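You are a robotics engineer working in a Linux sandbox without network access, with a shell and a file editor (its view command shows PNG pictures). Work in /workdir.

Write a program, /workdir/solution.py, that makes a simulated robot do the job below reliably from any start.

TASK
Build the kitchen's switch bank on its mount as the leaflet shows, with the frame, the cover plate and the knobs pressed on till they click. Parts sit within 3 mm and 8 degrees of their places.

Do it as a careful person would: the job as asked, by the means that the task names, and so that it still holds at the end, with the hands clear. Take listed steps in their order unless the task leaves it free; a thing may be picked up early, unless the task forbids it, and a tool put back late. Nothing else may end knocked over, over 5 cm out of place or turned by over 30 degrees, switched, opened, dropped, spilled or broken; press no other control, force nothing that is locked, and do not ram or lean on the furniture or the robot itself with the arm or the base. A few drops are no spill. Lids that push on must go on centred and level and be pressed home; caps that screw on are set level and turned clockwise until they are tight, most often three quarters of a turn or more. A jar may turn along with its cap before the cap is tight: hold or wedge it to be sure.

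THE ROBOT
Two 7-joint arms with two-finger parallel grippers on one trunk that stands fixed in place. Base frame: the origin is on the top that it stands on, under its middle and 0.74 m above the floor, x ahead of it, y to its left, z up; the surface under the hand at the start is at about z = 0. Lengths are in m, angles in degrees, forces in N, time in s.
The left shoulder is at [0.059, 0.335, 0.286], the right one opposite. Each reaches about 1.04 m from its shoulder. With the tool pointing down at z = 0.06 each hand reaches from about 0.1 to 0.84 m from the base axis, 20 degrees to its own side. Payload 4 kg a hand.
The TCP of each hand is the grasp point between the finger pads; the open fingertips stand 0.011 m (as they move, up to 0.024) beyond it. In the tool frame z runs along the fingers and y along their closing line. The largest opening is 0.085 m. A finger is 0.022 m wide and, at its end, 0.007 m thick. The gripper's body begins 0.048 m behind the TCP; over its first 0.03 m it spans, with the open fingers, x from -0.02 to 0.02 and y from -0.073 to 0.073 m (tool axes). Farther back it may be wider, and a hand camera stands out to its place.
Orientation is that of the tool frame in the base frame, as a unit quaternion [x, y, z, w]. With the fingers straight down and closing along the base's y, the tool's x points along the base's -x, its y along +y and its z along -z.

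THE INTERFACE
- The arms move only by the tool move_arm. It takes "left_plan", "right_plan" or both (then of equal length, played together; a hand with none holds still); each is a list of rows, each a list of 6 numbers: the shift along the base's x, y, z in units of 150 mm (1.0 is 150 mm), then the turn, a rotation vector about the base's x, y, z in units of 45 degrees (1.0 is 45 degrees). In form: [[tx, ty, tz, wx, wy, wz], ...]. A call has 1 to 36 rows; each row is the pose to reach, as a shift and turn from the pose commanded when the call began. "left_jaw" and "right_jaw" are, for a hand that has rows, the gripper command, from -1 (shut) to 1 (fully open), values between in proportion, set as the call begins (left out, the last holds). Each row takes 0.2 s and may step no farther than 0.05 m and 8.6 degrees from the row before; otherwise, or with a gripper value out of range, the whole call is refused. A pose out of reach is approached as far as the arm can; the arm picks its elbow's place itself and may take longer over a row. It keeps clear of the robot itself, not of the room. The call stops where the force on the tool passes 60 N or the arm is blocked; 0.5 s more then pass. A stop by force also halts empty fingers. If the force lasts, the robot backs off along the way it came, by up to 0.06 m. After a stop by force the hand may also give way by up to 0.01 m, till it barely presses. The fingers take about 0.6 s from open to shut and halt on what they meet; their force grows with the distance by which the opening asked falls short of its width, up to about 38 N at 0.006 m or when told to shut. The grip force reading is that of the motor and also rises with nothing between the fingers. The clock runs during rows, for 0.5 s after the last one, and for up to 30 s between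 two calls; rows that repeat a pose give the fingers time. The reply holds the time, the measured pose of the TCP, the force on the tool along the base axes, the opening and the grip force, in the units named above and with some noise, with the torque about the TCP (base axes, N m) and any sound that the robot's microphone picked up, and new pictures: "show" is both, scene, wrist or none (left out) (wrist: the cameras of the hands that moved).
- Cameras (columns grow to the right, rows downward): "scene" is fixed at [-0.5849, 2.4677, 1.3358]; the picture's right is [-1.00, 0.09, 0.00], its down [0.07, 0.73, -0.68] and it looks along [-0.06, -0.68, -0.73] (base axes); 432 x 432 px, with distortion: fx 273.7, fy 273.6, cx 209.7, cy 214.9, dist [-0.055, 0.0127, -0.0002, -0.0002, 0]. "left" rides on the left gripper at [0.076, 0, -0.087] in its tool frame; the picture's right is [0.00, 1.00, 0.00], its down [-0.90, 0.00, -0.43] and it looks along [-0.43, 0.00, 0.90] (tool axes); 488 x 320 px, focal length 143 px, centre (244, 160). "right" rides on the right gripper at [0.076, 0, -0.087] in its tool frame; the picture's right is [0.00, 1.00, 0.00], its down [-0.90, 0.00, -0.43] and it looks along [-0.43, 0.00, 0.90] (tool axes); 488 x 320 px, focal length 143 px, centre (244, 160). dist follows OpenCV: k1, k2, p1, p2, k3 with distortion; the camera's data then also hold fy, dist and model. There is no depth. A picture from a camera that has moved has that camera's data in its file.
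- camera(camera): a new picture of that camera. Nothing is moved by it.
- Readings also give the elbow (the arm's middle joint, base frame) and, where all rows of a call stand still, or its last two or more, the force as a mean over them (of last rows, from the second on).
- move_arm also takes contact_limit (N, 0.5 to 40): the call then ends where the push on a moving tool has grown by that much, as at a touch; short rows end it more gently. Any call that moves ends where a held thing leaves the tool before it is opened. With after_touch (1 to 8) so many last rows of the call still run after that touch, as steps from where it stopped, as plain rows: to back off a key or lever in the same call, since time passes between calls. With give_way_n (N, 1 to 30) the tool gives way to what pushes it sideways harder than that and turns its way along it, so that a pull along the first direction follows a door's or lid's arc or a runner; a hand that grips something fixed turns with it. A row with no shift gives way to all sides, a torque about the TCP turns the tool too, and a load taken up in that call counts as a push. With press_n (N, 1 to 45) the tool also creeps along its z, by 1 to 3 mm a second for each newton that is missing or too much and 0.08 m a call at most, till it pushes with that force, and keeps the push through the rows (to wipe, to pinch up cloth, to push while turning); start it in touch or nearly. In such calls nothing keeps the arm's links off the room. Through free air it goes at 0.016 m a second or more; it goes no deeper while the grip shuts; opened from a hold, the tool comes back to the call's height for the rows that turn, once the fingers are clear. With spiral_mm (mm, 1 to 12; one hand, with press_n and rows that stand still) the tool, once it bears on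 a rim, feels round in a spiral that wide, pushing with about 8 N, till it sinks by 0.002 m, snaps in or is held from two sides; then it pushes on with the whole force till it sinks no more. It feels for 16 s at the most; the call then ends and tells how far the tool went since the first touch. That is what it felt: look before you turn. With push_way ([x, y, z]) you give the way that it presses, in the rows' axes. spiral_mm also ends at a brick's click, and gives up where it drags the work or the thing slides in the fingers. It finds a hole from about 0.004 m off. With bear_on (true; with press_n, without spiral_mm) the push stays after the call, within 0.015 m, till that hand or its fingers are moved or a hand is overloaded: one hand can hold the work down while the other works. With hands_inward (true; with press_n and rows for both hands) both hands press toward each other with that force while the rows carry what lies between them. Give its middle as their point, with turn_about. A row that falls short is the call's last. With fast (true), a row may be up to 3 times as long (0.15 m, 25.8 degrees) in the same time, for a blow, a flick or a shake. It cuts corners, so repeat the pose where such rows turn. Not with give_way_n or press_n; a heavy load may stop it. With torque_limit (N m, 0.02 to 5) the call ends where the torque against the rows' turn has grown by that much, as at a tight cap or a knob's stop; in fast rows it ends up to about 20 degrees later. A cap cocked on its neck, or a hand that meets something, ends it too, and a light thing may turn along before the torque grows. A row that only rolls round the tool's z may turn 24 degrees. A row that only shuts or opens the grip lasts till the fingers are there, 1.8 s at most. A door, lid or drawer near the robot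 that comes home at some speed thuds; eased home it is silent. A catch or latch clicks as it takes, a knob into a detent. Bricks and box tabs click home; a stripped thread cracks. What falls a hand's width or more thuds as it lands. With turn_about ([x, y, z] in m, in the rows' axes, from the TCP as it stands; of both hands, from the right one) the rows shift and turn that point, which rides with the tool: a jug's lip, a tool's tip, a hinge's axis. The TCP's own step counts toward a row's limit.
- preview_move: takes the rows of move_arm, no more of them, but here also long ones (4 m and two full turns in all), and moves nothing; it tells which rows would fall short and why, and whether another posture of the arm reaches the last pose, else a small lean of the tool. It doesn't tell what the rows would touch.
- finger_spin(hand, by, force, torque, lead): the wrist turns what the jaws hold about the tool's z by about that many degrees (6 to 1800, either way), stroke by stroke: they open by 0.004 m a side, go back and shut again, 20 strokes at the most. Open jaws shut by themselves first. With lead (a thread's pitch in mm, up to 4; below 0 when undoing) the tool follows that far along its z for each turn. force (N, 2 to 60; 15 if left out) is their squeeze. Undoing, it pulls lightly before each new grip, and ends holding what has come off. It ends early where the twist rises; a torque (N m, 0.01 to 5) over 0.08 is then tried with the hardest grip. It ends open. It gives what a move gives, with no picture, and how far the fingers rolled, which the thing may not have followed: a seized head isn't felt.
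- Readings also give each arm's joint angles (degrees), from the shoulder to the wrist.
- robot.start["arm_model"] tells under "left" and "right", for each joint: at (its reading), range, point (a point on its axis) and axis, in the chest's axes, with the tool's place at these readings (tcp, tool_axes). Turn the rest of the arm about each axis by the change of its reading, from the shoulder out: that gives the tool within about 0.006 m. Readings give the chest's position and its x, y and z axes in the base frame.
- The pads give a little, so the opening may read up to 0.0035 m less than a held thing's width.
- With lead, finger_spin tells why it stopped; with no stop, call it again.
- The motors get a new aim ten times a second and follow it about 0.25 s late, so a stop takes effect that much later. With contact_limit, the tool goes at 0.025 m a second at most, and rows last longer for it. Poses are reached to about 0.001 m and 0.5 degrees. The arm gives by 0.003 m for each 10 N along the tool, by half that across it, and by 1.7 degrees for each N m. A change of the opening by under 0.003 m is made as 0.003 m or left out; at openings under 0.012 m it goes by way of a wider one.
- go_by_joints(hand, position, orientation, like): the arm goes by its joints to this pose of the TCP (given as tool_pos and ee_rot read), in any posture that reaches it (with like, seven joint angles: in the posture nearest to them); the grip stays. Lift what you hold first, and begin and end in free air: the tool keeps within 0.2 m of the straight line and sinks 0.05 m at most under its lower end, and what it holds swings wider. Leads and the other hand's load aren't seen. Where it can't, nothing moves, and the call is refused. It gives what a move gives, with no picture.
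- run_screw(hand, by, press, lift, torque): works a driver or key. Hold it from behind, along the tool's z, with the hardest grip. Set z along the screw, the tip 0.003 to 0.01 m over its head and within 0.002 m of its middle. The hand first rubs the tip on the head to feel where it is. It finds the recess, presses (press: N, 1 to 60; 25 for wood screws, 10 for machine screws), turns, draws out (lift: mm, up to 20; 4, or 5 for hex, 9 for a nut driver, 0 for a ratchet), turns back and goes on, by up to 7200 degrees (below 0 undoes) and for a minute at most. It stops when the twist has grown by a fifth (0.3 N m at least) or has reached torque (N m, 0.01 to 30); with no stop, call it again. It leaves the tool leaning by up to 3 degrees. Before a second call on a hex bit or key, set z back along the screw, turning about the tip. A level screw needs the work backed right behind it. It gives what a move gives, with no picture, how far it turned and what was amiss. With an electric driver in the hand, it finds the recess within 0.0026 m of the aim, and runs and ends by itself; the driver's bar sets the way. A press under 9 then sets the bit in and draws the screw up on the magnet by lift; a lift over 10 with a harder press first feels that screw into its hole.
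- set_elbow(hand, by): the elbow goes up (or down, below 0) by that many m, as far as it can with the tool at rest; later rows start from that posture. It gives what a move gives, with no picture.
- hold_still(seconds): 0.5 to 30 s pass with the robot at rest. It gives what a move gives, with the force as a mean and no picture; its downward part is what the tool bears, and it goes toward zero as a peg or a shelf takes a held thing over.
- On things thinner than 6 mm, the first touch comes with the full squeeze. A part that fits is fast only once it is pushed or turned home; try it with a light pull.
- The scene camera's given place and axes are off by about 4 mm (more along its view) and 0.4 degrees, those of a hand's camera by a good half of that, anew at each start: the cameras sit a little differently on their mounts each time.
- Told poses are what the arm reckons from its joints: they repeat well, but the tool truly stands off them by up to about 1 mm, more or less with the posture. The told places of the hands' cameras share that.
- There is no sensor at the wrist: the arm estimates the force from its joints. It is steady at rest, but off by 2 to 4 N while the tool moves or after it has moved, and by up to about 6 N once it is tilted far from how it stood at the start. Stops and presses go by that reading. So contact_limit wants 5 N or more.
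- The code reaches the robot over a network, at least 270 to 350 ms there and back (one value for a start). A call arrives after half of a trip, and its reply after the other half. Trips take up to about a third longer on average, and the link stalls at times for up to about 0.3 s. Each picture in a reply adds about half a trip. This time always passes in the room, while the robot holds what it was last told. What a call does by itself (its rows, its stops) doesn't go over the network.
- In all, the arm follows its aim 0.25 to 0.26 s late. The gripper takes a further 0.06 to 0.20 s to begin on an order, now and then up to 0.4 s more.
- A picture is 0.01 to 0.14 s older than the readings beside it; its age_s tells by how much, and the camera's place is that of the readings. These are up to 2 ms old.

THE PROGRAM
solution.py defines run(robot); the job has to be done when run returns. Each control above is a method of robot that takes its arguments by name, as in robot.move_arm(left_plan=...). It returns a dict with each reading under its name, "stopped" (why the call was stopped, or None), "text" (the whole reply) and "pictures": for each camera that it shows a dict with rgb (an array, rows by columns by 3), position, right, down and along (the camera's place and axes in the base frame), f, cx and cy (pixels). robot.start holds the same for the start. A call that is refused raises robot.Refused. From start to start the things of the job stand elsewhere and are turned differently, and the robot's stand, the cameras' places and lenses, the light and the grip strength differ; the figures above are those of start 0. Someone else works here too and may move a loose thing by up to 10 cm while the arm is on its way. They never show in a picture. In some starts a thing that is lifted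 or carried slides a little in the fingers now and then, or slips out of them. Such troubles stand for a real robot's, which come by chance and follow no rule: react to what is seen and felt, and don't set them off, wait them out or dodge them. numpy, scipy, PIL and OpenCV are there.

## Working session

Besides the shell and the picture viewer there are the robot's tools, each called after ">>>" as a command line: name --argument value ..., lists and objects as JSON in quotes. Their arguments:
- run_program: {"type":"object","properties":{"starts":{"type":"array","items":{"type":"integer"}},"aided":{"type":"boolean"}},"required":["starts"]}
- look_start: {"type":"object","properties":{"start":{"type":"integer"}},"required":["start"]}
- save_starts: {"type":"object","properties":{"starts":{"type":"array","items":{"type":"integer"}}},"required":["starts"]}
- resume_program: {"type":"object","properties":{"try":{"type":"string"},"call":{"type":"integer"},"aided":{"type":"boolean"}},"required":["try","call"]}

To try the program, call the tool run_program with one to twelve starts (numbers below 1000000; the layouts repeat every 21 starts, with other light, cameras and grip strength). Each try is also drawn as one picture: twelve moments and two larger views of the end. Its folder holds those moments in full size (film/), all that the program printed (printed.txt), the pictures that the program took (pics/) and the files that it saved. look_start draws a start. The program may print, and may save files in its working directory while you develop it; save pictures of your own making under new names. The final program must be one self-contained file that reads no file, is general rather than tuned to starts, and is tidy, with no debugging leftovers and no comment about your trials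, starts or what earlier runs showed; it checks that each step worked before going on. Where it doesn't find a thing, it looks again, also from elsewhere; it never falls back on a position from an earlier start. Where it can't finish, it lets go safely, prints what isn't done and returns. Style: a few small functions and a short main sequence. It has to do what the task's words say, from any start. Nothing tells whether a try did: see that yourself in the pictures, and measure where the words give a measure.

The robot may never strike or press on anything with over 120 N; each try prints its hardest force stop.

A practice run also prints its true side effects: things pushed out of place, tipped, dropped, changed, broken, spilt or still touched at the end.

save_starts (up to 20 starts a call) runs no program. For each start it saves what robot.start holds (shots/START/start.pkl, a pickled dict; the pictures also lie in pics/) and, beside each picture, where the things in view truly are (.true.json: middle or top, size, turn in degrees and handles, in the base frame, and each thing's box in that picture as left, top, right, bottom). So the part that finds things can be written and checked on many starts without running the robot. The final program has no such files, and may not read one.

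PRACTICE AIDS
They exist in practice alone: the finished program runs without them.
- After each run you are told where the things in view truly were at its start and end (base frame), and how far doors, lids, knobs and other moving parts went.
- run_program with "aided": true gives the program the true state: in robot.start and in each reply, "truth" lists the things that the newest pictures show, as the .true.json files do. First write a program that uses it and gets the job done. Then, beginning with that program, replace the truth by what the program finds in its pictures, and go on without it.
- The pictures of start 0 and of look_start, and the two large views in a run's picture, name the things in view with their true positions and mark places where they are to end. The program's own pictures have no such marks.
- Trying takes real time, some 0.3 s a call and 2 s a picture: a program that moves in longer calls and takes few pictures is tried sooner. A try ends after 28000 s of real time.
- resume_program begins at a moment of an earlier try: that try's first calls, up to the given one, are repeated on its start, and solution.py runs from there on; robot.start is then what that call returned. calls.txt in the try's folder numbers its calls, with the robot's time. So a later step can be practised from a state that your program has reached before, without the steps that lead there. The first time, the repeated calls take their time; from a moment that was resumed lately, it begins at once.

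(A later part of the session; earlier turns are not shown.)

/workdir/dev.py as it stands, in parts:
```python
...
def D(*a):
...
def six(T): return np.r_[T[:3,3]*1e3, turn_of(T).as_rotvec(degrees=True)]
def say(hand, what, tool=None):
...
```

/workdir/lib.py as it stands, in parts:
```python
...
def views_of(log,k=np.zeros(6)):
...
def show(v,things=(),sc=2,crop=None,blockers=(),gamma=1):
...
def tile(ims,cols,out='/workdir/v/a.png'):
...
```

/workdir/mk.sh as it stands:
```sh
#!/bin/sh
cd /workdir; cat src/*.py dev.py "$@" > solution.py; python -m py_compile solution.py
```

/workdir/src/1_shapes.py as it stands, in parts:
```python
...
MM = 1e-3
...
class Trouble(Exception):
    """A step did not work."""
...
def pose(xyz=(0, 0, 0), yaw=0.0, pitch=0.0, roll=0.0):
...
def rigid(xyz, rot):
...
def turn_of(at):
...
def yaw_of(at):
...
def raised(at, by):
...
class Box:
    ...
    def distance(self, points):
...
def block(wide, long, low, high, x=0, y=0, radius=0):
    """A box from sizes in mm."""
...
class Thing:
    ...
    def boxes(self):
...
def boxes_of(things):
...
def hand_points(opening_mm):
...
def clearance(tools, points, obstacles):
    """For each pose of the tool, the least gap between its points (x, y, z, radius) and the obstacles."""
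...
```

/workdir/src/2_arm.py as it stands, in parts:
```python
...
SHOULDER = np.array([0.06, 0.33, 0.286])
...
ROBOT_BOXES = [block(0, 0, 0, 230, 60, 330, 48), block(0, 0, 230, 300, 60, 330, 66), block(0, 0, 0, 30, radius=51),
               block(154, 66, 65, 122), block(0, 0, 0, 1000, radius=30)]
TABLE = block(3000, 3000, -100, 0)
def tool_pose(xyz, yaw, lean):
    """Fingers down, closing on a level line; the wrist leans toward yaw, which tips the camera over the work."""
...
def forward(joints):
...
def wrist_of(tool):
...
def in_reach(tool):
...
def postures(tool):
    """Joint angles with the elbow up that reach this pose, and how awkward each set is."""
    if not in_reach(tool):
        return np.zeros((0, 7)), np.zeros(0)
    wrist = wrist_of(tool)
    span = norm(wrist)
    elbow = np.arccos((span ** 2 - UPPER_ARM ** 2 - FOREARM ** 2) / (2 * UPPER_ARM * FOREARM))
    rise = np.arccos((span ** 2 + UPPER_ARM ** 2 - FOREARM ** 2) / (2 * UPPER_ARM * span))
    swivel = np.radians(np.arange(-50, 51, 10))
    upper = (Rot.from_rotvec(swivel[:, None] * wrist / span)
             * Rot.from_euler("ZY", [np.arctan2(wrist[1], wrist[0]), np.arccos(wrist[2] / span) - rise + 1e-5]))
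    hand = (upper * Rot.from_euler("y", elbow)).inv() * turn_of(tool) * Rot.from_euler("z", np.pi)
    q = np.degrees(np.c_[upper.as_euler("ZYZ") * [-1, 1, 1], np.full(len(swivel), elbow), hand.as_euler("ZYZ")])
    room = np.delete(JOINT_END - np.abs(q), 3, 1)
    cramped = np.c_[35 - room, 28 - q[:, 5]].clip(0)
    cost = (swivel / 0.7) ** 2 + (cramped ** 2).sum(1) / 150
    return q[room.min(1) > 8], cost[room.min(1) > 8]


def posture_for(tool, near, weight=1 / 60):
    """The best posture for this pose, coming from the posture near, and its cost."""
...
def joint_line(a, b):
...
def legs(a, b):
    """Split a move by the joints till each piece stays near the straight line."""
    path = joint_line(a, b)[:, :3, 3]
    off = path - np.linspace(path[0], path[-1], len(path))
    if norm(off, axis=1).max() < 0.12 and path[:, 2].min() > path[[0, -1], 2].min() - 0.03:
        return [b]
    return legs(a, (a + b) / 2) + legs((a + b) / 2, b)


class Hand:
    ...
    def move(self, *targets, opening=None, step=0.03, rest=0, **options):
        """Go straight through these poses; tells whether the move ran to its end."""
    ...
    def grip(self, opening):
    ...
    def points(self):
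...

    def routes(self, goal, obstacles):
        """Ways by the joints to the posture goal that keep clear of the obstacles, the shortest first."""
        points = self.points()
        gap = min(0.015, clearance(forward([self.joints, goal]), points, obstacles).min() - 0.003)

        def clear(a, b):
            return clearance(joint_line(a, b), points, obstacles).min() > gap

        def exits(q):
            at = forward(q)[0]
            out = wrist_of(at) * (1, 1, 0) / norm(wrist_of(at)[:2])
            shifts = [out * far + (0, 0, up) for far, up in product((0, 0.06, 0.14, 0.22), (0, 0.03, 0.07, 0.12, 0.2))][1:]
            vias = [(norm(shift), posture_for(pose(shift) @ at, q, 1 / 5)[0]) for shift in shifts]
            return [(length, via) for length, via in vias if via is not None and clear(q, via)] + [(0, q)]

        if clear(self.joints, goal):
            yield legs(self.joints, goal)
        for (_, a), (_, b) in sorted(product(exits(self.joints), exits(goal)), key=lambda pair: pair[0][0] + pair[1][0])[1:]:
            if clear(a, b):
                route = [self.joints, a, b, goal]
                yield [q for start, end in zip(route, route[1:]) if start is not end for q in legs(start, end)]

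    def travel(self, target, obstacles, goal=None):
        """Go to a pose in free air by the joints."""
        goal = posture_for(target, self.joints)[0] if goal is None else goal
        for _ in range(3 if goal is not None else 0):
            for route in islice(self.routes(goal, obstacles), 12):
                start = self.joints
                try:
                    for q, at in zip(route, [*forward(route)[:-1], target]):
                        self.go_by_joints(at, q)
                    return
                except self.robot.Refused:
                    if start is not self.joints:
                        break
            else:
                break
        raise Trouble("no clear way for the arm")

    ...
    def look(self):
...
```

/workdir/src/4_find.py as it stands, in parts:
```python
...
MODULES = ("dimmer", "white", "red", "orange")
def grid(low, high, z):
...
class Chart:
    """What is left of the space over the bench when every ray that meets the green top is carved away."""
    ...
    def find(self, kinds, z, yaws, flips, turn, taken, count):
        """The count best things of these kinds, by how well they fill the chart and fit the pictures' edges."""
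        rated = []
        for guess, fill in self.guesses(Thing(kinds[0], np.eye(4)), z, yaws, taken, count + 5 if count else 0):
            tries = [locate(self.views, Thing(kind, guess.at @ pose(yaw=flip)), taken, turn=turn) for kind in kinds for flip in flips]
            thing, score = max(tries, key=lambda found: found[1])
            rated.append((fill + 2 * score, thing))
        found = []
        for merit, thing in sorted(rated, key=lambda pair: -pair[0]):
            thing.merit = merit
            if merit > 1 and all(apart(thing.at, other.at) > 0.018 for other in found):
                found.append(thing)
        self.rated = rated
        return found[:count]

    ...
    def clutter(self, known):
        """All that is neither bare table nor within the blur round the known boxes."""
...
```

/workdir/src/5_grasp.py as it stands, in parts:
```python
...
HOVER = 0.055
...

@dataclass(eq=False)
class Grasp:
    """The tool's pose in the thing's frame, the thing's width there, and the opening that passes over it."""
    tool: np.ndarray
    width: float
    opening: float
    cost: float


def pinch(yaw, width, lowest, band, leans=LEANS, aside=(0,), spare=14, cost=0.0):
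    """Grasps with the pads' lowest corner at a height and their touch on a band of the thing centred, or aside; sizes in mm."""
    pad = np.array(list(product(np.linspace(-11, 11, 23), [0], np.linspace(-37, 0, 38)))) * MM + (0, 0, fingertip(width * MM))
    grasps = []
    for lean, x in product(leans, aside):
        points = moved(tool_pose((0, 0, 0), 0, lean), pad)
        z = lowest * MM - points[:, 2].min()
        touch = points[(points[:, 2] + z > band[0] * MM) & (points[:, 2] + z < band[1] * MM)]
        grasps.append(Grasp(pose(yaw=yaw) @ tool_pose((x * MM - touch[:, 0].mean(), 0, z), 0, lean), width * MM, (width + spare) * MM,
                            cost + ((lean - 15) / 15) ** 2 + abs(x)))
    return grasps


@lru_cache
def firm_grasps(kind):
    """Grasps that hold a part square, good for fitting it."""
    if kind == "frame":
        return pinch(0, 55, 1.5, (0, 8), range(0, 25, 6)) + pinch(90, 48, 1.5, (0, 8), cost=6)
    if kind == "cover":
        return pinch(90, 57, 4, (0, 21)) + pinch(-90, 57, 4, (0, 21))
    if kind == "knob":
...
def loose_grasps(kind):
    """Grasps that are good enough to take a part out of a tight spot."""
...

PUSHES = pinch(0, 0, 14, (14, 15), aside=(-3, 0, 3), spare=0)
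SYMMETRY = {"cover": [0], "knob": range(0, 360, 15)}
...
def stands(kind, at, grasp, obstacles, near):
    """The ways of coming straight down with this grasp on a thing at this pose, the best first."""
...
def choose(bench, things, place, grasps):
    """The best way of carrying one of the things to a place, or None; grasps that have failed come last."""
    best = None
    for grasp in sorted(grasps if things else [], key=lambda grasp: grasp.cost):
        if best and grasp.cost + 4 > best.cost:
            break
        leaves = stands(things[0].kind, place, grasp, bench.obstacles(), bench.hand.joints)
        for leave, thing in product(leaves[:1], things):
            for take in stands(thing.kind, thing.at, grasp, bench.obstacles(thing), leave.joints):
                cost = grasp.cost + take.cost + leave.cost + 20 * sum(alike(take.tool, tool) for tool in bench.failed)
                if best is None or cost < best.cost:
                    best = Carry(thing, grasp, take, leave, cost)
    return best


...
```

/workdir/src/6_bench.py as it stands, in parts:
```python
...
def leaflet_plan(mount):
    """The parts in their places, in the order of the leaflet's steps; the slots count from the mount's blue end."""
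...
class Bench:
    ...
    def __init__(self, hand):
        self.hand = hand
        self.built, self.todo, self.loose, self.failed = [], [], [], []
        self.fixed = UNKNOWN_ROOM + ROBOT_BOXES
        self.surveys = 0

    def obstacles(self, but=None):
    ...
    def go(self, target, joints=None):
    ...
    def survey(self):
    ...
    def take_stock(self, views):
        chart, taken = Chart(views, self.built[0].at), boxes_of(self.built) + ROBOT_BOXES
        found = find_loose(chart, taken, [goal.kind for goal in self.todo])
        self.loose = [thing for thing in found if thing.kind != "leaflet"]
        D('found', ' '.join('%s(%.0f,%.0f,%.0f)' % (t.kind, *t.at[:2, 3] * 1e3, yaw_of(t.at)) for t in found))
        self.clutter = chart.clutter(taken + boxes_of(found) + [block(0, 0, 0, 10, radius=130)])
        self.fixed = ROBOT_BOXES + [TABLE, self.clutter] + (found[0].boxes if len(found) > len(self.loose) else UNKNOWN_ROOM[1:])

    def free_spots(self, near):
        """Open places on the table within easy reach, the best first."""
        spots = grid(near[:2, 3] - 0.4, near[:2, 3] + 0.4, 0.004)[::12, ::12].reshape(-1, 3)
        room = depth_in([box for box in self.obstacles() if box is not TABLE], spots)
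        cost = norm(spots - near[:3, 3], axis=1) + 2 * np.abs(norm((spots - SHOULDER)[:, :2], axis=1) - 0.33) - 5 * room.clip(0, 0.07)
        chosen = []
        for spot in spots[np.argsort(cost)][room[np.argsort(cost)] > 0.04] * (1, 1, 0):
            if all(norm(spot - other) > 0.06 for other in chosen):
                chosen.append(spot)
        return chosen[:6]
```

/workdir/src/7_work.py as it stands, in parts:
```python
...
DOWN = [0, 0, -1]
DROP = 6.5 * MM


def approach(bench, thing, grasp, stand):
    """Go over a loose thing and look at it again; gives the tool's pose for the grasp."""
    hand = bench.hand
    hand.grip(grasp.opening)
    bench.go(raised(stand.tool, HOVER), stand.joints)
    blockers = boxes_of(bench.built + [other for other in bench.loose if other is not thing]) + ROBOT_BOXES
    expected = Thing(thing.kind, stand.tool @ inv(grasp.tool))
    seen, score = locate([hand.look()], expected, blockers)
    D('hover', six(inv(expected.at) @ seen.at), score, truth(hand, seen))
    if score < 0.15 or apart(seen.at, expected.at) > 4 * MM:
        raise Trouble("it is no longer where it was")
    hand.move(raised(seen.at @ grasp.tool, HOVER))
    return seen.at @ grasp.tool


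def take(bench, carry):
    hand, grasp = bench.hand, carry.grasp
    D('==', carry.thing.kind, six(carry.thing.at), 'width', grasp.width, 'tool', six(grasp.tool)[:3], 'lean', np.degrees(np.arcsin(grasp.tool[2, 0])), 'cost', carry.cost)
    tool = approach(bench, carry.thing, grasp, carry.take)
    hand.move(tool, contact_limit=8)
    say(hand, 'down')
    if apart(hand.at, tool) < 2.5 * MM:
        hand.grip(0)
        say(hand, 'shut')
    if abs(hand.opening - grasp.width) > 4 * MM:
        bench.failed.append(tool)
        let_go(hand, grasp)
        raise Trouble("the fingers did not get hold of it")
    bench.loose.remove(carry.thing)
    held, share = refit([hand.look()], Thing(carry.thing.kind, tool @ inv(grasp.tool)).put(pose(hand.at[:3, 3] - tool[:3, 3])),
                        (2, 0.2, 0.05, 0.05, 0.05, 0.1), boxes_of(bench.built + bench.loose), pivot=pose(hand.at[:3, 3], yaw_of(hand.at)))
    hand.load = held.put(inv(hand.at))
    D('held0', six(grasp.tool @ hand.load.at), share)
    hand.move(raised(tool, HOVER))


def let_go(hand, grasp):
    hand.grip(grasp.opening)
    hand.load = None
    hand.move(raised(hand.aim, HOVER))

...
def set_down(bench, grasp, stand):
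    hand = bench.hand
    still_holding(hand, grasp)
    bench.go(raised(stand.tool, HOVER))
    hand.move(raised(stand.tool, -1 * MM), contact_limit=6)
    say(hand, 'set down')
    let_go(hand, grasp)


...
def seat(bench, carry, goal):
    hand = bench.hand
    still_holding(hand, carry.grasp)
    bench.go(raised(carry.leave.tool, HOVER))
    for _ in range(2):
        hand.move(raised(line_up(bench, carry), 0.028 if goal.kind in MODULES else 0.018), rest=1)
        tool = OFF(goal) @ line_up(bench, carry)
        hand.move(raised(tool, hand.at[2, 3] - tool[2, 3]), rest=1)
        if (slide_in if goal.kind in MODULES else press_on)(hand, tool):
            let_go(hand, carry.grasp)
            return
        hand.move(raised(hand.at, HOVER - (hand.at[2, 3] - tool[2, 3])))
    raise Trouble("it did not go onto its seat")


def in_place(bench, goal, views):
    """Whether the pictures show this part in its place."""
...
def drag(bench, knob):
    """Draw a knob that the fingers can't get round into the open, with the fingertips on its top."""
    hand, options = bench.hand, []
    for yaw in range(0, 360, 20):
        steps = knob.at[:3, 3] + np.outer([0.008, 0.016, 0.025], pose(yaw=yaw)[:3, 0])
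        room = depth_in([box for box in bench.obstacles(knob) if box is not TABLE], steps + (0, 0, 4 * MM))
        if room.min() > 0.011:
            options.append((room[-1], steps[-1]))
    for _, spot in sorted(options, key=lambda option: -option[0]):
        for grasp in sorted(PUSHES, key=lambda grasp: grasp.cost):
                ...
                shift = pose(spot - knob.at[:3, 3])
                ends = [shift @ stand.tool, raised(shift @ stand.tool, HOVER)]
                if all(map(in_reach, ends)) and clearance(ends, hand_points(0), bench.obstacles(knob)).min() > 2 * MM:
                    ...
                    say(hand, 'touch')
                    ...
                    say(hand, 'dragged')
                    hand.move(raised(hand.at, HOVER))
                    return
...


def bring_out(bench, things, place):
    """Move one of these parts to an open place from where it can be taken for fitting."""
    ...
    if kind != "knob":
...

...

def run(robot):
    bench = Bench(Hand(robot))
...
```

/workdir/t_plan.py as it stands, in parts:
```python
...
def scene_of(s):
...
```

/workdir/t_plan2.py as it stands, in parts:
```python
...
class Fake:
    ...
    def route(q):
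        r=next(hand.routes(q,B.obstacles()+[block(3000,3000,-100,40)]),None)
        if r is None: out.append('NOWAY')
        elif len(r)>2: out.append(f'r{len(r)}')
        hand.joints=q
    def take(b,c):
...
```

```bash
cd /workdir && python - <<'E'
s=open('src/5_grasp.py').read()
s=s.replace('pinch(0, 0, 14, (14, 15),','pinch(0, 0, 14, (13, 14.5),')
open('src/5_grasp.py','w').write(s)
s=open('src/2_arm.py').read()
s=s.replace('''            return clearance(joint_line(a, b), points, obstacles).min() > gap
''','''            path = joint_line(a, b)
            return all(clearance(part, points, obstacles).min() > gap for part in (path[len(path) // 2:][:1], path))
''')
s=s.replace('''            out = wrist_of(at) * (1, 1, 0) / norm(wrist_of(at)[:2])
            shifts = [out * far + (0, 0, up) for far, up in product((0, 0.06, 0.14, 0.22), (0, 0.03, 0.07, 0.12, 0.2))][1:]
''','''            ways = [way * (1, 1, 0) / norm(way[:2]) for way in (wrist_of(at), at[:3, 3] - SHOULDER, np.array([1, 0, 0]))]
            aside = [np.zeros(3)] + [way * far for way, far in product(ways, (0.07, 0.16, 0.26))]
            shifts = [shift + (0, 0, up) for shift, up in product(aside, (0, 0.04, 0.1, 0.18))][1:]
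''')
open('src/2_arm.py','w').write(s)
E
cat > /tmp/a.py <<'E'
import sys; sys.path.insert(0,'/workdir')
from lib import *
from t_plan import scene_of
for s,xy in ((2,(.08,.02)),(4,(.14,.41))):
    log,k,mount,things,_=scene_of(s); V=views_of(log,k)
    t=min(things,key=lambda t:norm(t.at[:2,3]-xy)); print(t.at[:2,3]*1e3)
    cl=Chart(V,mount).clutter(boxes_of([Thing('mount',mount)]+things)+ROBOT_BOXES+[block(0, 0, 0, 10, radius=130)])
    print([b.distance(t.at[:3,3]+(0,0,.004))*1e3 for b in ROBOT_BOXES+[cl]+Thing('mount',mount).boxes[:1]])
    for nm,G in (('firm',firm_grasps('knob')),('loose',loose_grasps('knob')),('push',PUSHES)):
        for nm2,obs in (('all',ROBOT_BOXES+[TABLE,cl]),('noclut',ROBOT_BOXES+[TABLE]),('nohead',ROBOT_BOXES[:3]+ROBOT_BOXES[4:]+[TABLE])):
            o=[(g.cost+A.cost,np.degrees(np.arcsin(g.tool[2,0])),yaw_of(A.tool)) for g in G for A in stands('knob',t.at,g,obs+boxes_of([Thing('mount',mount)]+leaflet_plan(mount)[:10]),np.zeros(7))]
            print(s,nm,nm2,len(o),np.array(sorted(o)[:3]).ravel())
log,k,mount,things,_=scene_of(2); V=views_of(log,k)
tile([show(V[i],[],sc=2) for i in (6,7)],2)
E
export OMP_NUM_THREADS=1; (python /tmp/a.py > /tmp/o1 2>&1 & timeout 560 python t_plan2.py 2 18 > /tmp/o2 2>&1; wait); cat /tmp/o1 /tmp/o2
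```

```text
[84. 16.]
[np.float64(266.9158617789838), np.float64(321.618369017775), np.float64(34.51023330572781), np.float64(61.40032573203501), np.float64(55.51023330572781), np.float64(110.36280542612076), np.float64(145.41320435228704)]
2 firm all 0 []
2 firm noclut 0 []
2 firm nohead 244 [  4.06  18.   145.     4.45  24.   160.     4.47  24.   175.  ]
2 loose all 0 []
2 loose noclut 0 []
2 loose nohead 499 [  4.06  18.   145.     4.45  24.   160.     4.47  24.   175.  ]
2 push all 0 []
2 push noclut 0 []
2 push nohead 275 [  2.56  24.   145.     2.6   24.   130.     3.03  30.   175.  ]
[142. 415.]
[np.float64(70.10588469674148), np.float64(189.0), np.float64(387.62170488930434), np.float64(392.2626670994832), np.float64(408.6217048893044), np.float64(268.0000066757202), np.float64(11.000000000000023)]
4 firm all 0 []
4 firm noclut 0 []
4 firm nohead 0 []
4 loose all 0 []
4 loose noclut 0 []
4 loose nohead 0 []
4 push all 0 []
4 push noclut 0 []
4 push nohead 0 []
2 f55/18:7 d32/30:6 d32/36:7 d32/42:12 ** d32/18:4 @[0.38 0.42] d32/36:9 r4 w32/30:6 ** w32/12:4 @[0.3  0.55] w32/24:6 r32/18:6 o32/12:5 c57/30:3 k21/24:6 k21/36:9 NOWAY NOWAY k21/30:8 NOWAY ** FAIL 85
18 f55/18:9 d24/18:7 d32/24:9 r3 d32/30:8 ** d24/6:5 @[0.22 0.6 ] d32/36:9 r4 w32/54:18 NOWAY NOWAY ** w40/42:14 r3 r3 @[-0.21  0.52] w32/36:9 r4 r32/30:6 o32/24:8 r4 r5 c57/48:9 k21/24:6 k21/24:9 k21/30:9 k21/24:12 r3 r3 124
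```

View /workdir/v/a.png

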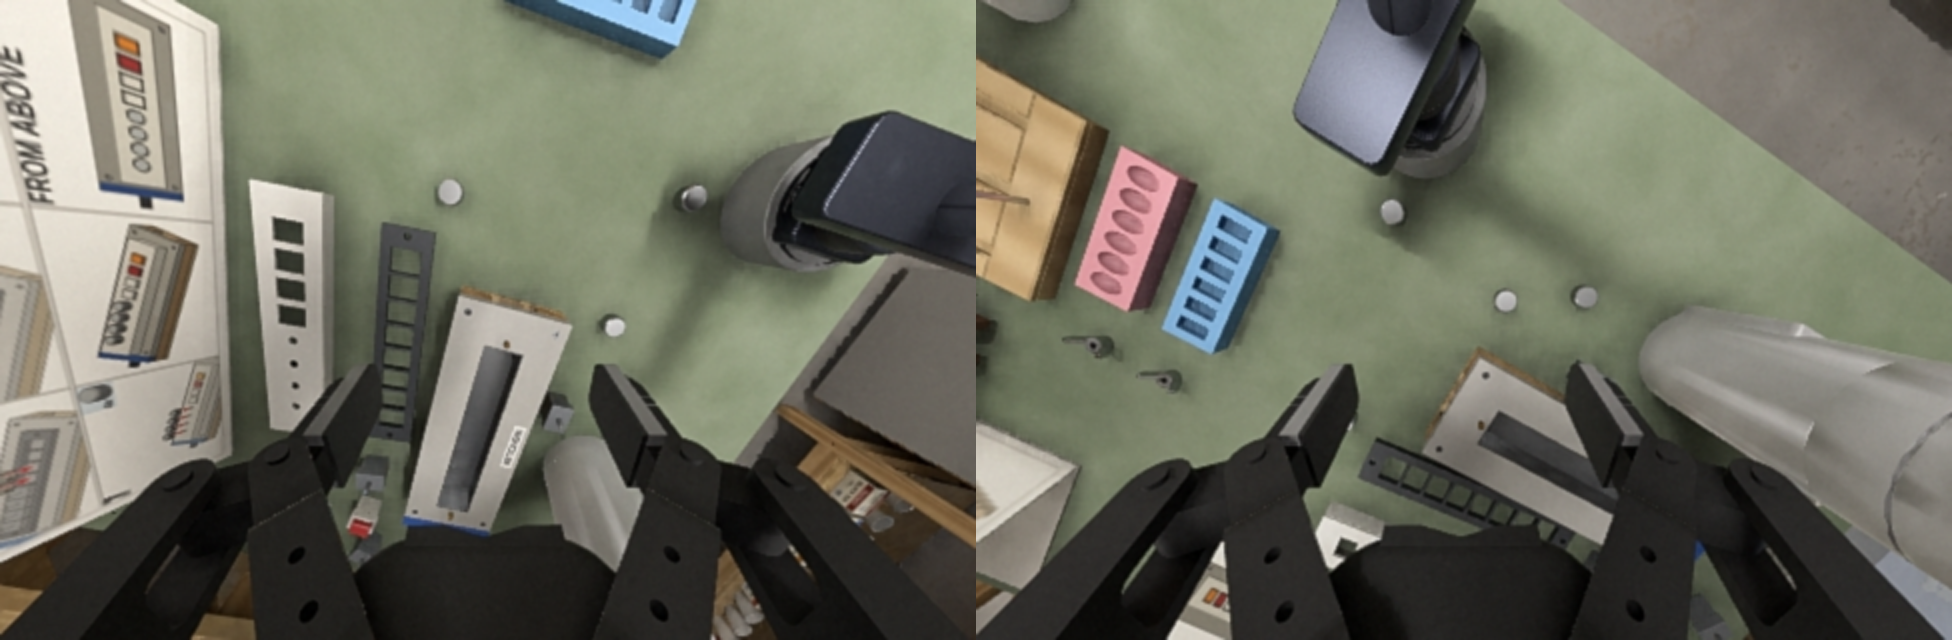

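```bash
cd /workdir && python - <<'E'
s=open('src/5_grasp.py').read()
s=s.replace('PUSHES = pinch(0, 0, 14, (13, 14.5), aside=(-3, 0, 3), spare=0)','''PUSHES = [Grasp(pose((0, y * MM, 0)) @ grasp.tool, 0, 0, grasp.cost + abs(y))
          for grasp, y in product(pinch(0, 0, 14, (13, 14.5)), (-5, 0, 5))]''')
s=s.replace('aside=(0,), spare=14, cost=0.0):','aside=(0,), cost=0.0):').replace('(width + spare) * MM','(width + 14) * MM')
a=s.index('@dataclass(eq=False)\nclass Stand'); b=s.index('@dataclass(eq=False)\nclass Carry')
s=s[:a]+'''@dataclass(eq=False)
class Stand:
    """Where the tool takes or leaves a thing, the shift from there to where it hovers, and the arm's posture as it hovers."""
    tool: np.ndarray
    lift: np.ndarray
    joints: np.ndarray
    cost: float


def stands(kind, at, grasp, obstacles, near, slants=(0, 0.06)):
    """The ways of coming down with this grasp on a thing at this pose, the best first; a slant comes in from the wrist's side."""
    found = []
    for turn in SYMMETRY.get(kind, (0, 180)):
        tool = at @ pose(yaw=turn) @ grasp.tool
        snug = clearance([tool], hand_points(round(grasp.width / MM)), obstacles)[0] + 2 * MM if in_reach(tool) else 0
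        for slant in slants if snug > 0.5 * MM else ():
            lift = pose(yaw=yaw_of(tool))[:3, :3] @ (-slant, 0, HOVER)
            path = [pose(lift * share) @ tool for share in np.linspace(0, 1, 7)]
            gap = min(snug, clearance(path, hand_points(round(grasp.opening / MM)), obstacles).min())
            joints, cost = posture_for(path[-1], near, 1 / 150) if gap > 0.5 * MM and all(map(in_reach, path)) else (None, 0)
            if joints is not None:
                cost += posture_for(tool, joints, 1 / 30)[1] + max(0, 6 - gap / MM) ** 2 / 3 + 3 * bool(slant)
                found.append(Stand(tool, pose(lift), joints, cost))
                if gap > min(snug, 6 * MM) - MM:
                    break
    return sorted((stand for stand in found if stand.cost < np.inf), key=lambda stand: stand.cost)


'''+s[b:]
s=s.replace('bench.obstacles(), bench.hand.joints)','bench.obstacles(), bench.hand.joints, [0])')
open('src/5_grasp.py','w').write(s)
s=open('src/7_work.py').read()
s=s.replace('bench.go(raised(stand.tool, HOVER), stand.joints)','bench.go(stand.lift @ stand.tool, stand.joints)')
s=s.replace('hand.move(raised(seen.at @ grasp.tool, HOVER))','hand.move(stand.lift @ seen.at @ grasp.tool)')
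s=s.replace('''        let_go(hand, grasp)
        raise Trouble("the fingers''','''        let_go(hand, grasp, carry.take)
        raise Trouble("the fingers''')
s=s.replace('''    hand.move(raised(tool, HOVER))


def let_go(hand, grasp):
    hand.grip(grasp.opening)
    hand.load = None
    hand.move(raised(hand.aim, HOVER))''','''    hand.move(carry.take.lift @ tool)


def let_go(hand, grasp, stand):
    hand.grip(grasp.opening)
    hand.load = None
    hand.move(stand.lift @ hand.aim)''')
s=s.replace('''    bench.go(raised(stand.tool, HOVER))
    hand.move(raised(stand.tool, -1 * MM), contact_limit=6)
    say(hand, 'set down')
    let_go(hand, grasp)''','''    bench.go(stand.lift @ stand.tool)
    hand.move(raised(stand.tool, -1 * MM), contact_limit=6)
    say(hand, 'set down')
    let_go(hand, grasp, stand)''')
s=s.replace('bench.go(raised(carry.leave.tool, HOVER))','bench.go(carry.leave.lift @ carry.leave.tool)').replace('let_go(hand, carry.grasp)','let_go(hand, carry.grasp, carry.leave)')
s=s.replace('ends = [shift @ stand.tool, raised(shift @ stand.tool, HOVER)]','ends = [shift @ stand.tool, stand.lift @ shift @ stand.tool]').replace('hand.move(raised(hand.at, HOVER))','hand.move(stand.lift @ hand.at)')
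open('src/7_work.py','w').write(s)
s=open('t_plan2.py').read()
s=s.replace("if r is None: out.append('NOWAY')","""if r is None:
            out.append('NOWAY'); E=forward([hand.joints,q]); print(hand.joints,q,E[:,:3,3].ravel(),clearance(E,hand.points(),B.obstacles()+[block(3000,3000,-100,40)])*1e3,[wrist_of(e) for e in E])""")
open('t_plan2.py','w').write(s)
E
python -c "
from lib import *
t=tool_pose((0,0,0),30,20); print(yaw_of(t), -t[:3,2], pose(yaw=yaw_of(t))[:3,:3]@(-1,0,0))"
export OMP_NUM_THREADS=1; (timeout 560 python t_plan2.py 2 4 9 > /tmp/o1 2>&1 & timeout 560 python t_plan2.py 18 0 > /tmp/o2 2>&1; wait); cat /tmp/o1 /tmp/o2
```

```text
-150.0 [0.3  0.17 0.94] [0.87 0.5  0.  ]
[  49.42   20.73   57.83  135.28   -3.04   52.43 -138.15] [ 142.24   36.93   34.17  135.12    9.72   38.91 -141.19] [0.21 0.38 0.15 0.09 0.14 0.08] [45.7  14.22] [array([ 0.26, -0.01,  0.14]), array([-0.13, -0.26,  0.05])]
[ 142.24   36.93   34.17  135.12    9.72   38.91 -141.19] [  77.24   24.5    49.04  139.44   10.23   49.59 -140.16] [0.09 0.14 0.08 0.21 0.35 0.15] [14.22 31.04] [array([-0.13, -0.26,  0.05]), array([ 0.19, -0.16,  0.11])]
[  77.24   24.5    49.04  139.44   10.23   49.59 -140.16] [ 145.     32.6    38.01  139.8    -7.51   40.67 -143.11] [0.21 0.35 0.15 0.05 0.2  0.08] [32.   18.38] [array([ 0.19, -0.16,  0.11]), array([-0.12, -0.24,  0.07])]
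2 f55/18:7 d32/30:6 d32/36:7 d32/42:12 ** d32/18:4 @[0.38 0.42] d32/36:9 r4 w32/30:6 ** w32/12:4 @[0.3  0.55] w32/24:6 r32/18:6 o32/12:5 c57/30:3 k21/24:6 k21/36:9 NOWAY NOWAY k21/30:8 NOWAY k21/24:11 r3 54
4 f55/12:8 d32/-0:5 d32/12:5 d32/18:5 d32/30:10 r3 r3 w32/12:4 w32/12:4 r32/18:6 o32/24:5 c57/12:2 k21/18:5 k21/24:7 k21/36:10 ** ('== drag', array([ 142.,  415.,    0.,   -0.,   -0., -134.]), array([0.12, 0.41, 0.  ]), 'lean', np.float64(35.99999999999999), np.float64(-89.00000000000001)) 40
9 f55/18:9 d32/12:4 d32/12:4 d32/30:7 d32/36:9 w32/30:9 r4 w32/24:8 r32/24:6 o32/12:6 c57/30:5 k21/12:5 k21/12:5 k21/12:6 ** ('== drag', array([188., 404.,   0.,   0.,   0., 166.]), array([0.16, 0.4 , 0.  ]), 'lean', np.float64(24.000000000000004), np.float64(-164.0)) 34
[-89.59  27.32 -44.36 139.25  -8.52  47.13 141.43] [ 95.72  56.46 -50.43 137.71  39.07  73.72 140.73] [0.21 0.36 0.13 0.09 0.24 0.1 ] [41.2  3.1] [array([0.15, 0.21, 0.1 ]), array([-0.19, -0.21, -0.01])]
[ 95.72  56.46 -50.43 137.71  39.07  73.72 140.73] [-91.91  45.78 -44.06 135.38  -5.83  51.75 141.07] [0.09 0.24 0.1  0.21 0.34 0.13] [ 8.47 21.8 ] [array([-0.19, -0.21, -0.01]), array([0.15, 0.26, 0.02])]
18 f55/18:9 d24/18:7 d32/24:9 r3 d32/30:8 ** d24/6:5 @[0.22 0.6 ] d32/36:9 r4 w32/54:18 NOWAY NOWAY ** w40/42:14 r3 r3 @[-0.21  0.52] w32/36:9 r4 r32/30:6 o32/24:8 r4 r5 c57/48:9 k21/24:6 k21/24:9 k21/30:9 k21/24:12 r3 r3 149
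0 f55/18:8 d32/12:5 d32/12:5 d32/18:6 d32/24:7 w32/30:6 ** w24/30:9 @[0.28 0.58] w32/24:7 r4 r32/18:5 o32/12:15 c57/30:5 k21/12:5 k21/12:5 k21/12:5 k21/24:14 41
```

```bash
cd /workdir && python - <<'E'
s=open('src/2_arm.py').read()
a=s.index('    def routes('); b=s.index('    def travel(')
s=s[:a]+'''    def routes(self, goal, obstacles):
        """Ways by the joints to the posture goal that keep clear of the obstacles: chains grow from both ends till they meet."""
        points = self.points()
        gap = min(0.015, clearance(forward([self.joints, goal]), points, obstacles).min() - 0.003)

        def clear(a, b):
            path = joint_line(a, b)
            return all(clearance(part, points, obstacles).min() > gap for part in (path[len(path) // 2:][:1], path))

        def tightened(chain):
            if len(chain) < 2:
                return []
            reach = next(i for i in range(len(chain) - 1, 0, -1) if i == 1 or clear(chain[0], chain[i]))
            return legs(chain[0], chain[reach]) + tightened(chain[reach:])

        if clear(self.joints, goal):
            yield legs(self.joints, goal)
        chains, dice = ([[self.joints]], [[goal]]), np.random.default_rng(0)
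        for count in range(1500):
            own, other = chains[count % 2], chains[1 - count % 2]
            chain, stray = own[dice.integers(len(own))], min(1, 0.1 + count / 80)
            at = forward(chain[-1])[0]
            shift, turn = dice.normal((0, 0, 0.02), stray * np.array([0.08, 0.08, 0.04])), dice.normal(0, stray * np.array([6, 6, 30]))
            via = posture_for(rigid(at[:3, 3] + shift, Rot.from_rotvec(turn, degrees=True) * turn_of(at)), chain[-1], 1 / 5)[0]
            if via is not None and clear(chain[-1], via):
                own.append(chain + [via])
                nearest = min(other, key=lambda far: norm(far[-1] - via))
                if clear(via, nearest[-1]):
                    yield tightened((own[-1] + nearest[::-1])[::-1 if count % 2 else 1])

'''+s[b:]
s=s.replace('''    cost = (swivel / 0.7) ** 2 + (cramped ** 2).sum(1) / 150
''','''    behind_mast = max(0, -90 - np.degrees(np.arctan2(wrist[1], wrist[0])))
    cost = (swivel / 0.7) ** 2 + (cramped ** 2).sum(1) / 150 + (behind_mast / 15) ** 2
''')
open('src/2_arm.py','w').write(s)
s=open('t_plan2.py').read()
s=s.replace("r=next(hand.routes(","t1=time.time(); r=next(hand.routes(")
s=s.replace("elif len(r)>2: out.append(f'r{len(r)}')","elif len(r)>2 or time.time()-t1>2: out.append(f'r{len(r)}z{forward(r)[:,2,3].max()*100:.0f}t{time.time()-t1:.0f}')")
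open('t_plan2.py','w').write(s)
E
export OMP_NUM_THREADS=1; (timeout 570 python t_plan2.py 2 0 1 3 4 5 6 7 8 9 > /tmp/o1 2>&1 & timeout 570 python t_plan2.py 18 10 11 12 13 14 15 16 17 19 > /tmp/o2 2>&1; wait); cat /tmp/o1 /tmp/o2 | sed -E 's/ [dwrokcf][0-9]+\/-?[0-9]+:[0-9]\b/./g'
```

```text
2... d32/42:12 **. @[0.38 0.42]. r3z12t0. **. @[0.3  0.55]....... k21/36:12 22
0...... **. r3z12t0 @[0.28 0.58]. r3z14t0. o32/12:15.... k21/24:14 28
1...... ** w37/30:16 r3z16t2 @[0.17 0.64]. r4z14t0. o32/48:11. r4z16t2 r2z31t2.... 36
3.... ** d37/-0:10 @[0.12 0.66].......... 26
4.... d32/30:10 r3z16t2....... k21/36:10 ** ('== drag', array([ 142.,  415.,    0.,   -0.,   -0., -134.]), array([0.12, 0.41, 0.  ]), 'lean', np.float64(35.99999999999999), np.float64(-89.00000000000001)) 29
5 f55/12:10.... w32/42:10 r3z15t0 r3z20t0 w32/42:10 r3z15t1 r3z17t1....... 17
6...... w32/-0:12....... 17
7 f55/12:11 r3z19t1... **. @[0.19 0.65].......... 23
8...... w32/-0:15....... 18
9...... r3z14t0 r3z13t2....... ** ('== drag', array([188., 404.,   0.,   0.,   0., 166.]), array([0.16, 0.4 , 0.  ]), 'lean', np.float64(24.000000000000004), np.float64(-164.0)) 22
18... r3z20t2. **. @[0.22 0.6 ]. r3z12t0 r3z17t0 w32/54:33 r3z22t7 r7z23t24 ** w40/42:14 @[-0.21  0.52]. r3z16t2.. r3z17t1 r3z20t1.. r3z14t0.. k21/24:12 r3z22t2 70
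10...... ** w37/-0:12 @[0.12 0.64]........ 27
11.... r3z17t1 ** d31/30:13 r2z10t3 @[0.16 0.06] d32/36:10 r3z17t1 w32/42:10 w32/48:11. r4z16t0..... k21/24:14 30
12.............. 14
13...... **. r3z15t1 @[0.09 0.66]........ 24
14....... r32/36:10 r3z16t1.. r4z26t1.... 23
15.... **. @[0.31 0.56]........ r3z12t0 k21/42:10 k21/42:11 27
16 f55/12:11 r3z20t0 r3z19t2. r3z13t0... r3z17t1..... r3z16t1.... 18
17....... r3z15t0 r32/60:35 r4z16t0 r3z13t1. r4z16t0. r3z13t1 r4z26t1. r3z14t0... 23
19 f55/12:11... d32/42:12 r2z17t2. ** w40/18:10 @[0.16 0.65]........ 26
```

```bash
cd /workdir && python - <<'E'
s=open('src/6_bench.py').read()
s=s.replace('''        spots = grid(near[:2, 3] - 0.4, near[:2, 3] + 0.4, 0.004)[::12, ::12].reshape(-1, 3)
''','''        spots = self.floor[::12, ::12].reshape(-1, 3) + (0, 0, 4 * MM)
''')
s=s.replace('''        self.clutter = chart.clutter(taken + boxes_of(found) + [block(0, 0, 0, 10, radius=130)])
        self.fixed = ROBOT_BOXES + [TABLE, self.clutter] +''','''        self.floor = chart.floor
        clutter = chart.clutter(taken + boxes_of(found) + [block(0, 0, 0, 10, radius=130)])
        self.fixed = ROBOT_BOXES + [TABLE, clutter] +''')
s=s.replace('''        self.surveys = 0
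''','''        self.floor, self.surveys = None, 0
''')
open('src/6_bench.py','w').write(s)
s=open('src/7_work.py').read()
a=s.index('def bring_out('); b=s.index('def run(')
s=s[:a]+'''def staging(bench, things, place):
    """A way of moving one of these parts to an open place from where it is easily taken for fitting, or None."""
    kind = things[0].kind
    for thing in things:
        if any(stands(kind, thing.at, grasp, bench.obstacles(thing), bench.hand.joints) for grasp in loose_grasps(kind)):
            for spot in bench.free_spots(thing.at):
                onward = choose(bench, [Thing(kind, pose(spot, yaw)) for yaw in range(0, 180, 45)], place, firm_grasps(kind))
                carry = onward and onward.cost < AWKWARD and choose(bench, [thing], onward.thing.at, loose_grasps(kind))
                if carry:
                    D('stage at', six(onward.thing.at), onward.cost)
                    return carry
    return None


def fit_part(bench, goal):
    """Get one part into its place, looking over the bench again after every mishap."""
    hand, place = bench.hand, raised(goal.at, DROP * (goal.kind in MODULES))
    for _ in range(8):
        things = [thing for thing in bench.loose if thing.kind == goal.kind]
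        direct = choose(bench, things, place, firm_grasps(goal.kind))
        carry = direct if not things or direct and direct.cost < AWKWARD else staging(bench, things, place) or direct
        try:
            if not things:
                raise Trouble("it was not found")
            if not carry:
                drag(bench, things[0])
            elif carry is direct:
                take(bench, carry)
                seat(bench, carry, goal)
                if in_place(bench, goal, [hand.look()]):
                    return
            else:
                take(bench, carry)
                set_down(bench, carry.grasp, carry.leave)
        except Trouble as why:
            print(f"{goal.kind}: {why}")
            D('TROUBLE', why)
            if hand.load and carry:
                with suppress(Trouble):
                    set_down(bench, carry.grasp, carry.take)
        bench.survey()
    raise Trouble(f"the {goal.kind} could not be fitted")


'''+s[b:]
s=s.replace('DROP = 6.5 * MM\n','DROP = 6.5 * MM\nAWKWARD = 17\n')
s=s.replace('''    for _, spot in sorted(options, key=lambda option: -option[0]):''','''    for _, spot in sorted(options if knob.kind == "knob" else [], key=lambda option: -option[0]):''')
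open('src/7_work.py','w').write(s)
s=open('src/4_find.py').read()
s=s.replace('if merit > 1 and','if merit > 1.2 and')
open('src/4_find.py','w').write(s)
E
./mk.sh
```

```text
(no output)
```

>>> run_program --starts '[4,2,1,7]' --aided true

```text
start 4: the program ran to its end; ended at 1562 s after 517 calls; force stops 0; side effects: none; picture: runs/011_start4/film.png
truly, at the start (base frame, m): dimmer module middle [0.015, 0.572, 0.022], turned -76.0 degrees; dimmer module middle [0.104, 0.632, 0.022], turned -51.0 degrees; dimmer module middle [0.105, 0.699, 0.022], turned 173.0 degrees; dimmer module middle [0.2, 0.677, 0.022], turned 57.0 degrees; white switch middle [0.386, 0.709, 0.019], turned -104.0 degrees; white switch middle [0.241, 0.757, 0.019], turned -159.0 degrees; red switch middle [0.307, 0.691, 0.019], turned -127.0 degrees; orange indicator middle [0.441, 0.744, 0.019], turned -169.0 degrees; grid frame middle [0.295, 0.414, 0.004], turned 92.0 degrees; cover plate middle [0.39, 0.465, 0.01], turned -93.0 degrees; dimmer knob middle [0.277, 0.219, 0.007], turned -151.0 degrees; dimmer knob middle [0.186, 0.32, 0.007], turned -170.0 degrees; dimmer knob middle [0.14, 0.234, 0.007], turned 37.0 degrees; dimmer knob middle [0.142, 0.415, 0.007], turned -134.0 degrees; wing nut middle [0.335, 0.025, 0.01], turned -90.0 degrees; wing nut middle [0.335, 0.095, 0.01], turned -90.0 degrees
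truly, at the end (base frame, m): white switch middle [0.205, 0.451, 0.045], turned -90.0 degrees; white switch middle [0.205, 0.476, 0.045], turned 90.0 degrees; red switch middle [0.206, 0.424, 0.045], turned 90.0 degrees; orange indicator middle [0.205, 0.399, 0.045], turned 90.0 degrees; cover plate middle [0.205, 0.49, 0.05], turned -90.0 degrees; dimmer knob middle [0.205, 0.581, 0.069], turned -60.0 degrees; dimmer knob middle [0.206, 0.529, 0.069], turned 5.0 degrees; dimmer knob middle [0.205, 0.555, 0.069], turned 161.0 degrees; dimmer knob middle [0.142, 0.415, 0.007], turned -134.0 degrees; switch leaflet middle [0.547, 0.459, 0.133], turned -93.0 degrees; clamp block middle [0.376, -0.407, 0.027], turned 0.0 degrees; clamp block middle [0.376, -0.345, 0.027], turned 0.0 degrees; end board middle [0.23, -0.396, 0.028], turned 0.0 degrees; end board middle [0.23, -0.354, 0.028], turned 0.0 degrees; long board middle [0.367, -0.165, 0.031], turned -90.0 degrees; long board middle [0.407, -0.165, 0.031], turned -90.0 degrees
cover: the mount does not look as it should
cover: the mount does not look as it should
cover: the mount does not look as it should
knob: it is no longer where it was
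knob: it is no longer where it was
knob: it is no longer where it was
knob: it is no longer where it was
knob: it was not found
knob: it is no longer where it was
knob: it can't be reached
knob: it is no longer where it was
Not finished: the knob could not be fitted. Still to be fitted: knob

start 2: the program ran to its end; ended at 808 s after 332 calls; force stops 0; side effects: none; picture: runs/011_start2/film.png
truly, at the start (base frame, m): dimmer module middle [0.297, 0.531, 0.022], turned -117.0 degrees; dimmer module middle [0.306, 0.392, 0.022], turned -83.0 degrees; dimmer module middle [0.508, 0.551, 0.022], turned -46.0 degrees; dimmer module middle [0.125, 0.25, 0.022], turned 0.0 degrees; white switch middle [0.192, 0.564, 0.019], turned -119.0 degrees; white switch middle [0.374, 0.483, 0.019], turned -46.0 degrees; red switch middle [0.306, 0.465, 0.019], turned -99.0 degrees; grid frame middle [0.306, 0.225, 0.004], turned -85.0 degrees; cover plate middle [0.404, 0.223, 0.01], turned -86.0 degrees; dimmer knob middle [0.285, 0.066, 0.007], turned 158.0 degrees; switch leaflet middle [0.573, 0.211, 0.133], turned -91.0 degrees; wing nut middle [0.335, -0.105, 0.01], turned -90.0 degrees; blue dentil mould middle [0.215, -0.093, 0.01], turned 0.0 degrees; wing nut middle [0.335, -0.175, 0.01], turned -90.0 degrees; pink bead mould middle [0.215, -0.173, 0.01], turned 0.0 degrees
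truly, at the end (base frame, m): white switch middle [0.205, 0.251, 0.045], turned 91.0 degrees; white switch middle [0.205, 0.278, 0.045], turned -90.0 degrees; red switch middle [0.204, 0.226, 0.045], turned 90.0 degrees; orange indicator middle [0.205, 0.199, 0.045], turned 90.0 degrees; cover plate middle [0.205, 0.29, 0.05], turned -90.0 degrees; dimmer knob middle [0.205, 0.303, 0.069], turned -175.0 degrees; dimmer knob middle [0.206, 0.381, 0.069], turned -109.0 degrees; dimmer knob middle [0.205, 0.33, 0.069], turned -106.0 degrees; dimmer knob middle [0.205, 0.356, 0.069], turned 4.0 degrees; switch leaflet middle [0.573, 0.211, 0.133], turned -91.0 degrees; long board middle [0.367, -0.365, 0.031], turned -90.0 degrees; long board middle [0.407, -0.365, 0.031], turned -90.0 degrees; long board middle [0.447, -0.365, 0.031], turned -90.0 degrees; mould leaflet middle [0.574, -0.365, 0.133], turned -90.0 degrees; clamp block middle [0.376, -0.545, 0.027], turned 0.0 degrees; clamp block middle [0.376, -0.607, 0.027], turned 0.0 degrees

start 1: the program ran to its end; ended at 779 s after 311 calls; force stops 0; side effects: none; picture: runs/011_start1/film.png
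truly, at the start (base frame, m): dimmer module middle [0.227, 0.609, 0.022], turned -51.0 degrees; dimmer module middle [0.353, 0.697, 0.022], turned -97.0 degrees; dimmer module middle [0.326, 0.636, 0.022], turned -2.0 degrees; dimmer module middle [0.164, 0.586, 0.022], turned -125.0 degrees; white switch middle [0.289, 0.586, 0.019], turned -82.0 degrees; white switch middle [0.137, 0.443, 0.019], turned -18.0 degrees; red switch middle [0.388, 0.553, 0.019], turned -83.0 degrees; orange indicator middle [0.088, 0.529, 0.019], turned -47.0 degrees; grid frame middle [0.305, 0.394, 0.004], turned -91.0 degrees; cover plate middle [0.41, 0.288, 0.01], turned 96.0 degrees; dimmer knob middle [0.187, 0.192, 0.007], turned 22.0 degrees; dimmer knob middle [0.333, 0.158, 0.007], turned 69.0 degrees; dimmer knob middle [0.279, 0.087, 0.007], turned 1.0 degrees; wing nut middle [0.335, -0.005, 0.01], turned -90.0 degrees; wing nut middle [0.335, -0.075, 0.01], turned -90.0 degrees; blue dentil mould middle [0.215, 0.007, 0.01], turned 0.0 degrees
truly, at the end (base frame, m): white switch middle [0.206, 0.377, 0.045], turned -90.0 degrees; white switch middle [0.206, 0.352, 0.045], turned 90.0 degrees; red switch middle [0.206, 0.325, 0.045], turned -90.0 degrees; orange indicator middle [0.205, 0.299, 0.045], turned -90.0 degrees; cover plate middle [0.205, 0.39, 0.05], turned -90.0 degrees; dimmer knob middle [0.206, 0.403, 0.069], turned -75.0 degrees; dimmer knob middle [0.206, 0.429, 0.069], turned 126.0 degrees; dimmer knob middle [0.206, 0.481, 0.069], turned 146.0 degrees; dimmer knob middle [0.205, 0.455, 0.069], turned 70.0 degrees; switch leaflet middle [0.565, 0.329, 0.133], turned -89.0 degrees; clamp block middle [0.376, -0.445, 0.027], turned 0.0 degrees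; clamp block middle [0.376, -0.507, 0.027], turned 0.0 degrees; end board middle [0.23, -0.454, 0.028], turned 0.0 degrees; end board middle [0.23, -0.496, 0.028], turned 0.0 degrees; long board middle [0.367, -0.265, 0.031], turned -90.0 degrees; long board middle [0.407, -0.265, 0.031], turned -90.0 degrees

start 7: the program ran to its end; ended at 795 s after 328 calls; force stops 0; side effects: none; picture: runs/011_start7/film.png
truly, at the start (base frame, m): dimmer module middle [0.363, 0.683, 0.022], turned 61.0 degrees; dimmer module middle [0.177, 0.545, 0.022], turned 42.0 degrees; dimmer module middle [0.281, 0.649, 0.022], turned -43.0 degrees; dimmer module middle [0.45, 0.699, 0.022], turned -36.0 degrees; white switch middle [0.119, 0.606, 0.019], turned -44.0 degrees; white switch middle [0.389, 0.618, 0.019], turned -36.0 degrees; red switch middle [0.396, 0.739, 0.019], turned -80.0 degrees; orange indicator middle [0.053, 0.541, 0.019], turned 153.0 degrees; grid frame middle [0.349, 0.456, 0.004], turned -95.0 degrees; cover plate middle [0.448, 0.428, 0.01], turned -98.0 degrees; dimmer knob middle [0.142, 0.43, 0.007], turned -95.0 degrees; dimmer knob middle [0.151, 0.207, 0.007], turned -179.0 degrees; dimmer knob middle [0.284, 0.232, 0.007], turned 5.0 degrees; dimmer knob middle [0.403, 0.18, 0.007], turned -54.0 degrees; wing nut middle [0.385, 0.045, 0.01], turned -90.0 degrees; wing nut middle [0.385, -0.025, 0.01], turned -90.0 degrees
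truly, at the end (base frame, m): white switch middle [0.255, 0.401, 0.045], turned -90.0 degrees; white switch middle [0.255, 0.427, 0.045], turned -89.0 degrees; red switch middle [0.255, 0.376, 0.045], turned 90.0 degrees; orange indicator middle [0.255, 0.349, 0.045], turned 90.0 degrees; cover plate middle [0.255, 0.44, 0.05], turned -90.0 degrees; dimmer knob middle [0.256, 0.479, 0.069], turned -70.0 degrees; dimmer knob middle [0.256, 0.453, 0.069], turned -56.0 degrees; dimmer knob middle [0.255, 0.506, 0.069], turned 98.0 degrees; dimmer knob middle [0.255, 0.531, 0.069], turned 15.0 degrees; switch leaflet middle [0.618, 0.426, 0.133], turned -88.0 degrees; clamp block middle [0.426, -0.395, 0.027], turned 0.0 degrees; clamp block middle [0.426, -0.457, 0.027], turned 0.0 degrees; end board middle [0.28, -0.404, 0.028], turned 0.0 degrees; end board middle [0.28, -0.446, 0.028], turned 0.0 degrees; long board middle [0.417, -0.215, 0.031], turned -90.0 degrees; long board middle [0.457, -0.215, 0.031], turned -90.0 degrees
dimmer: it is no longer where it was
```

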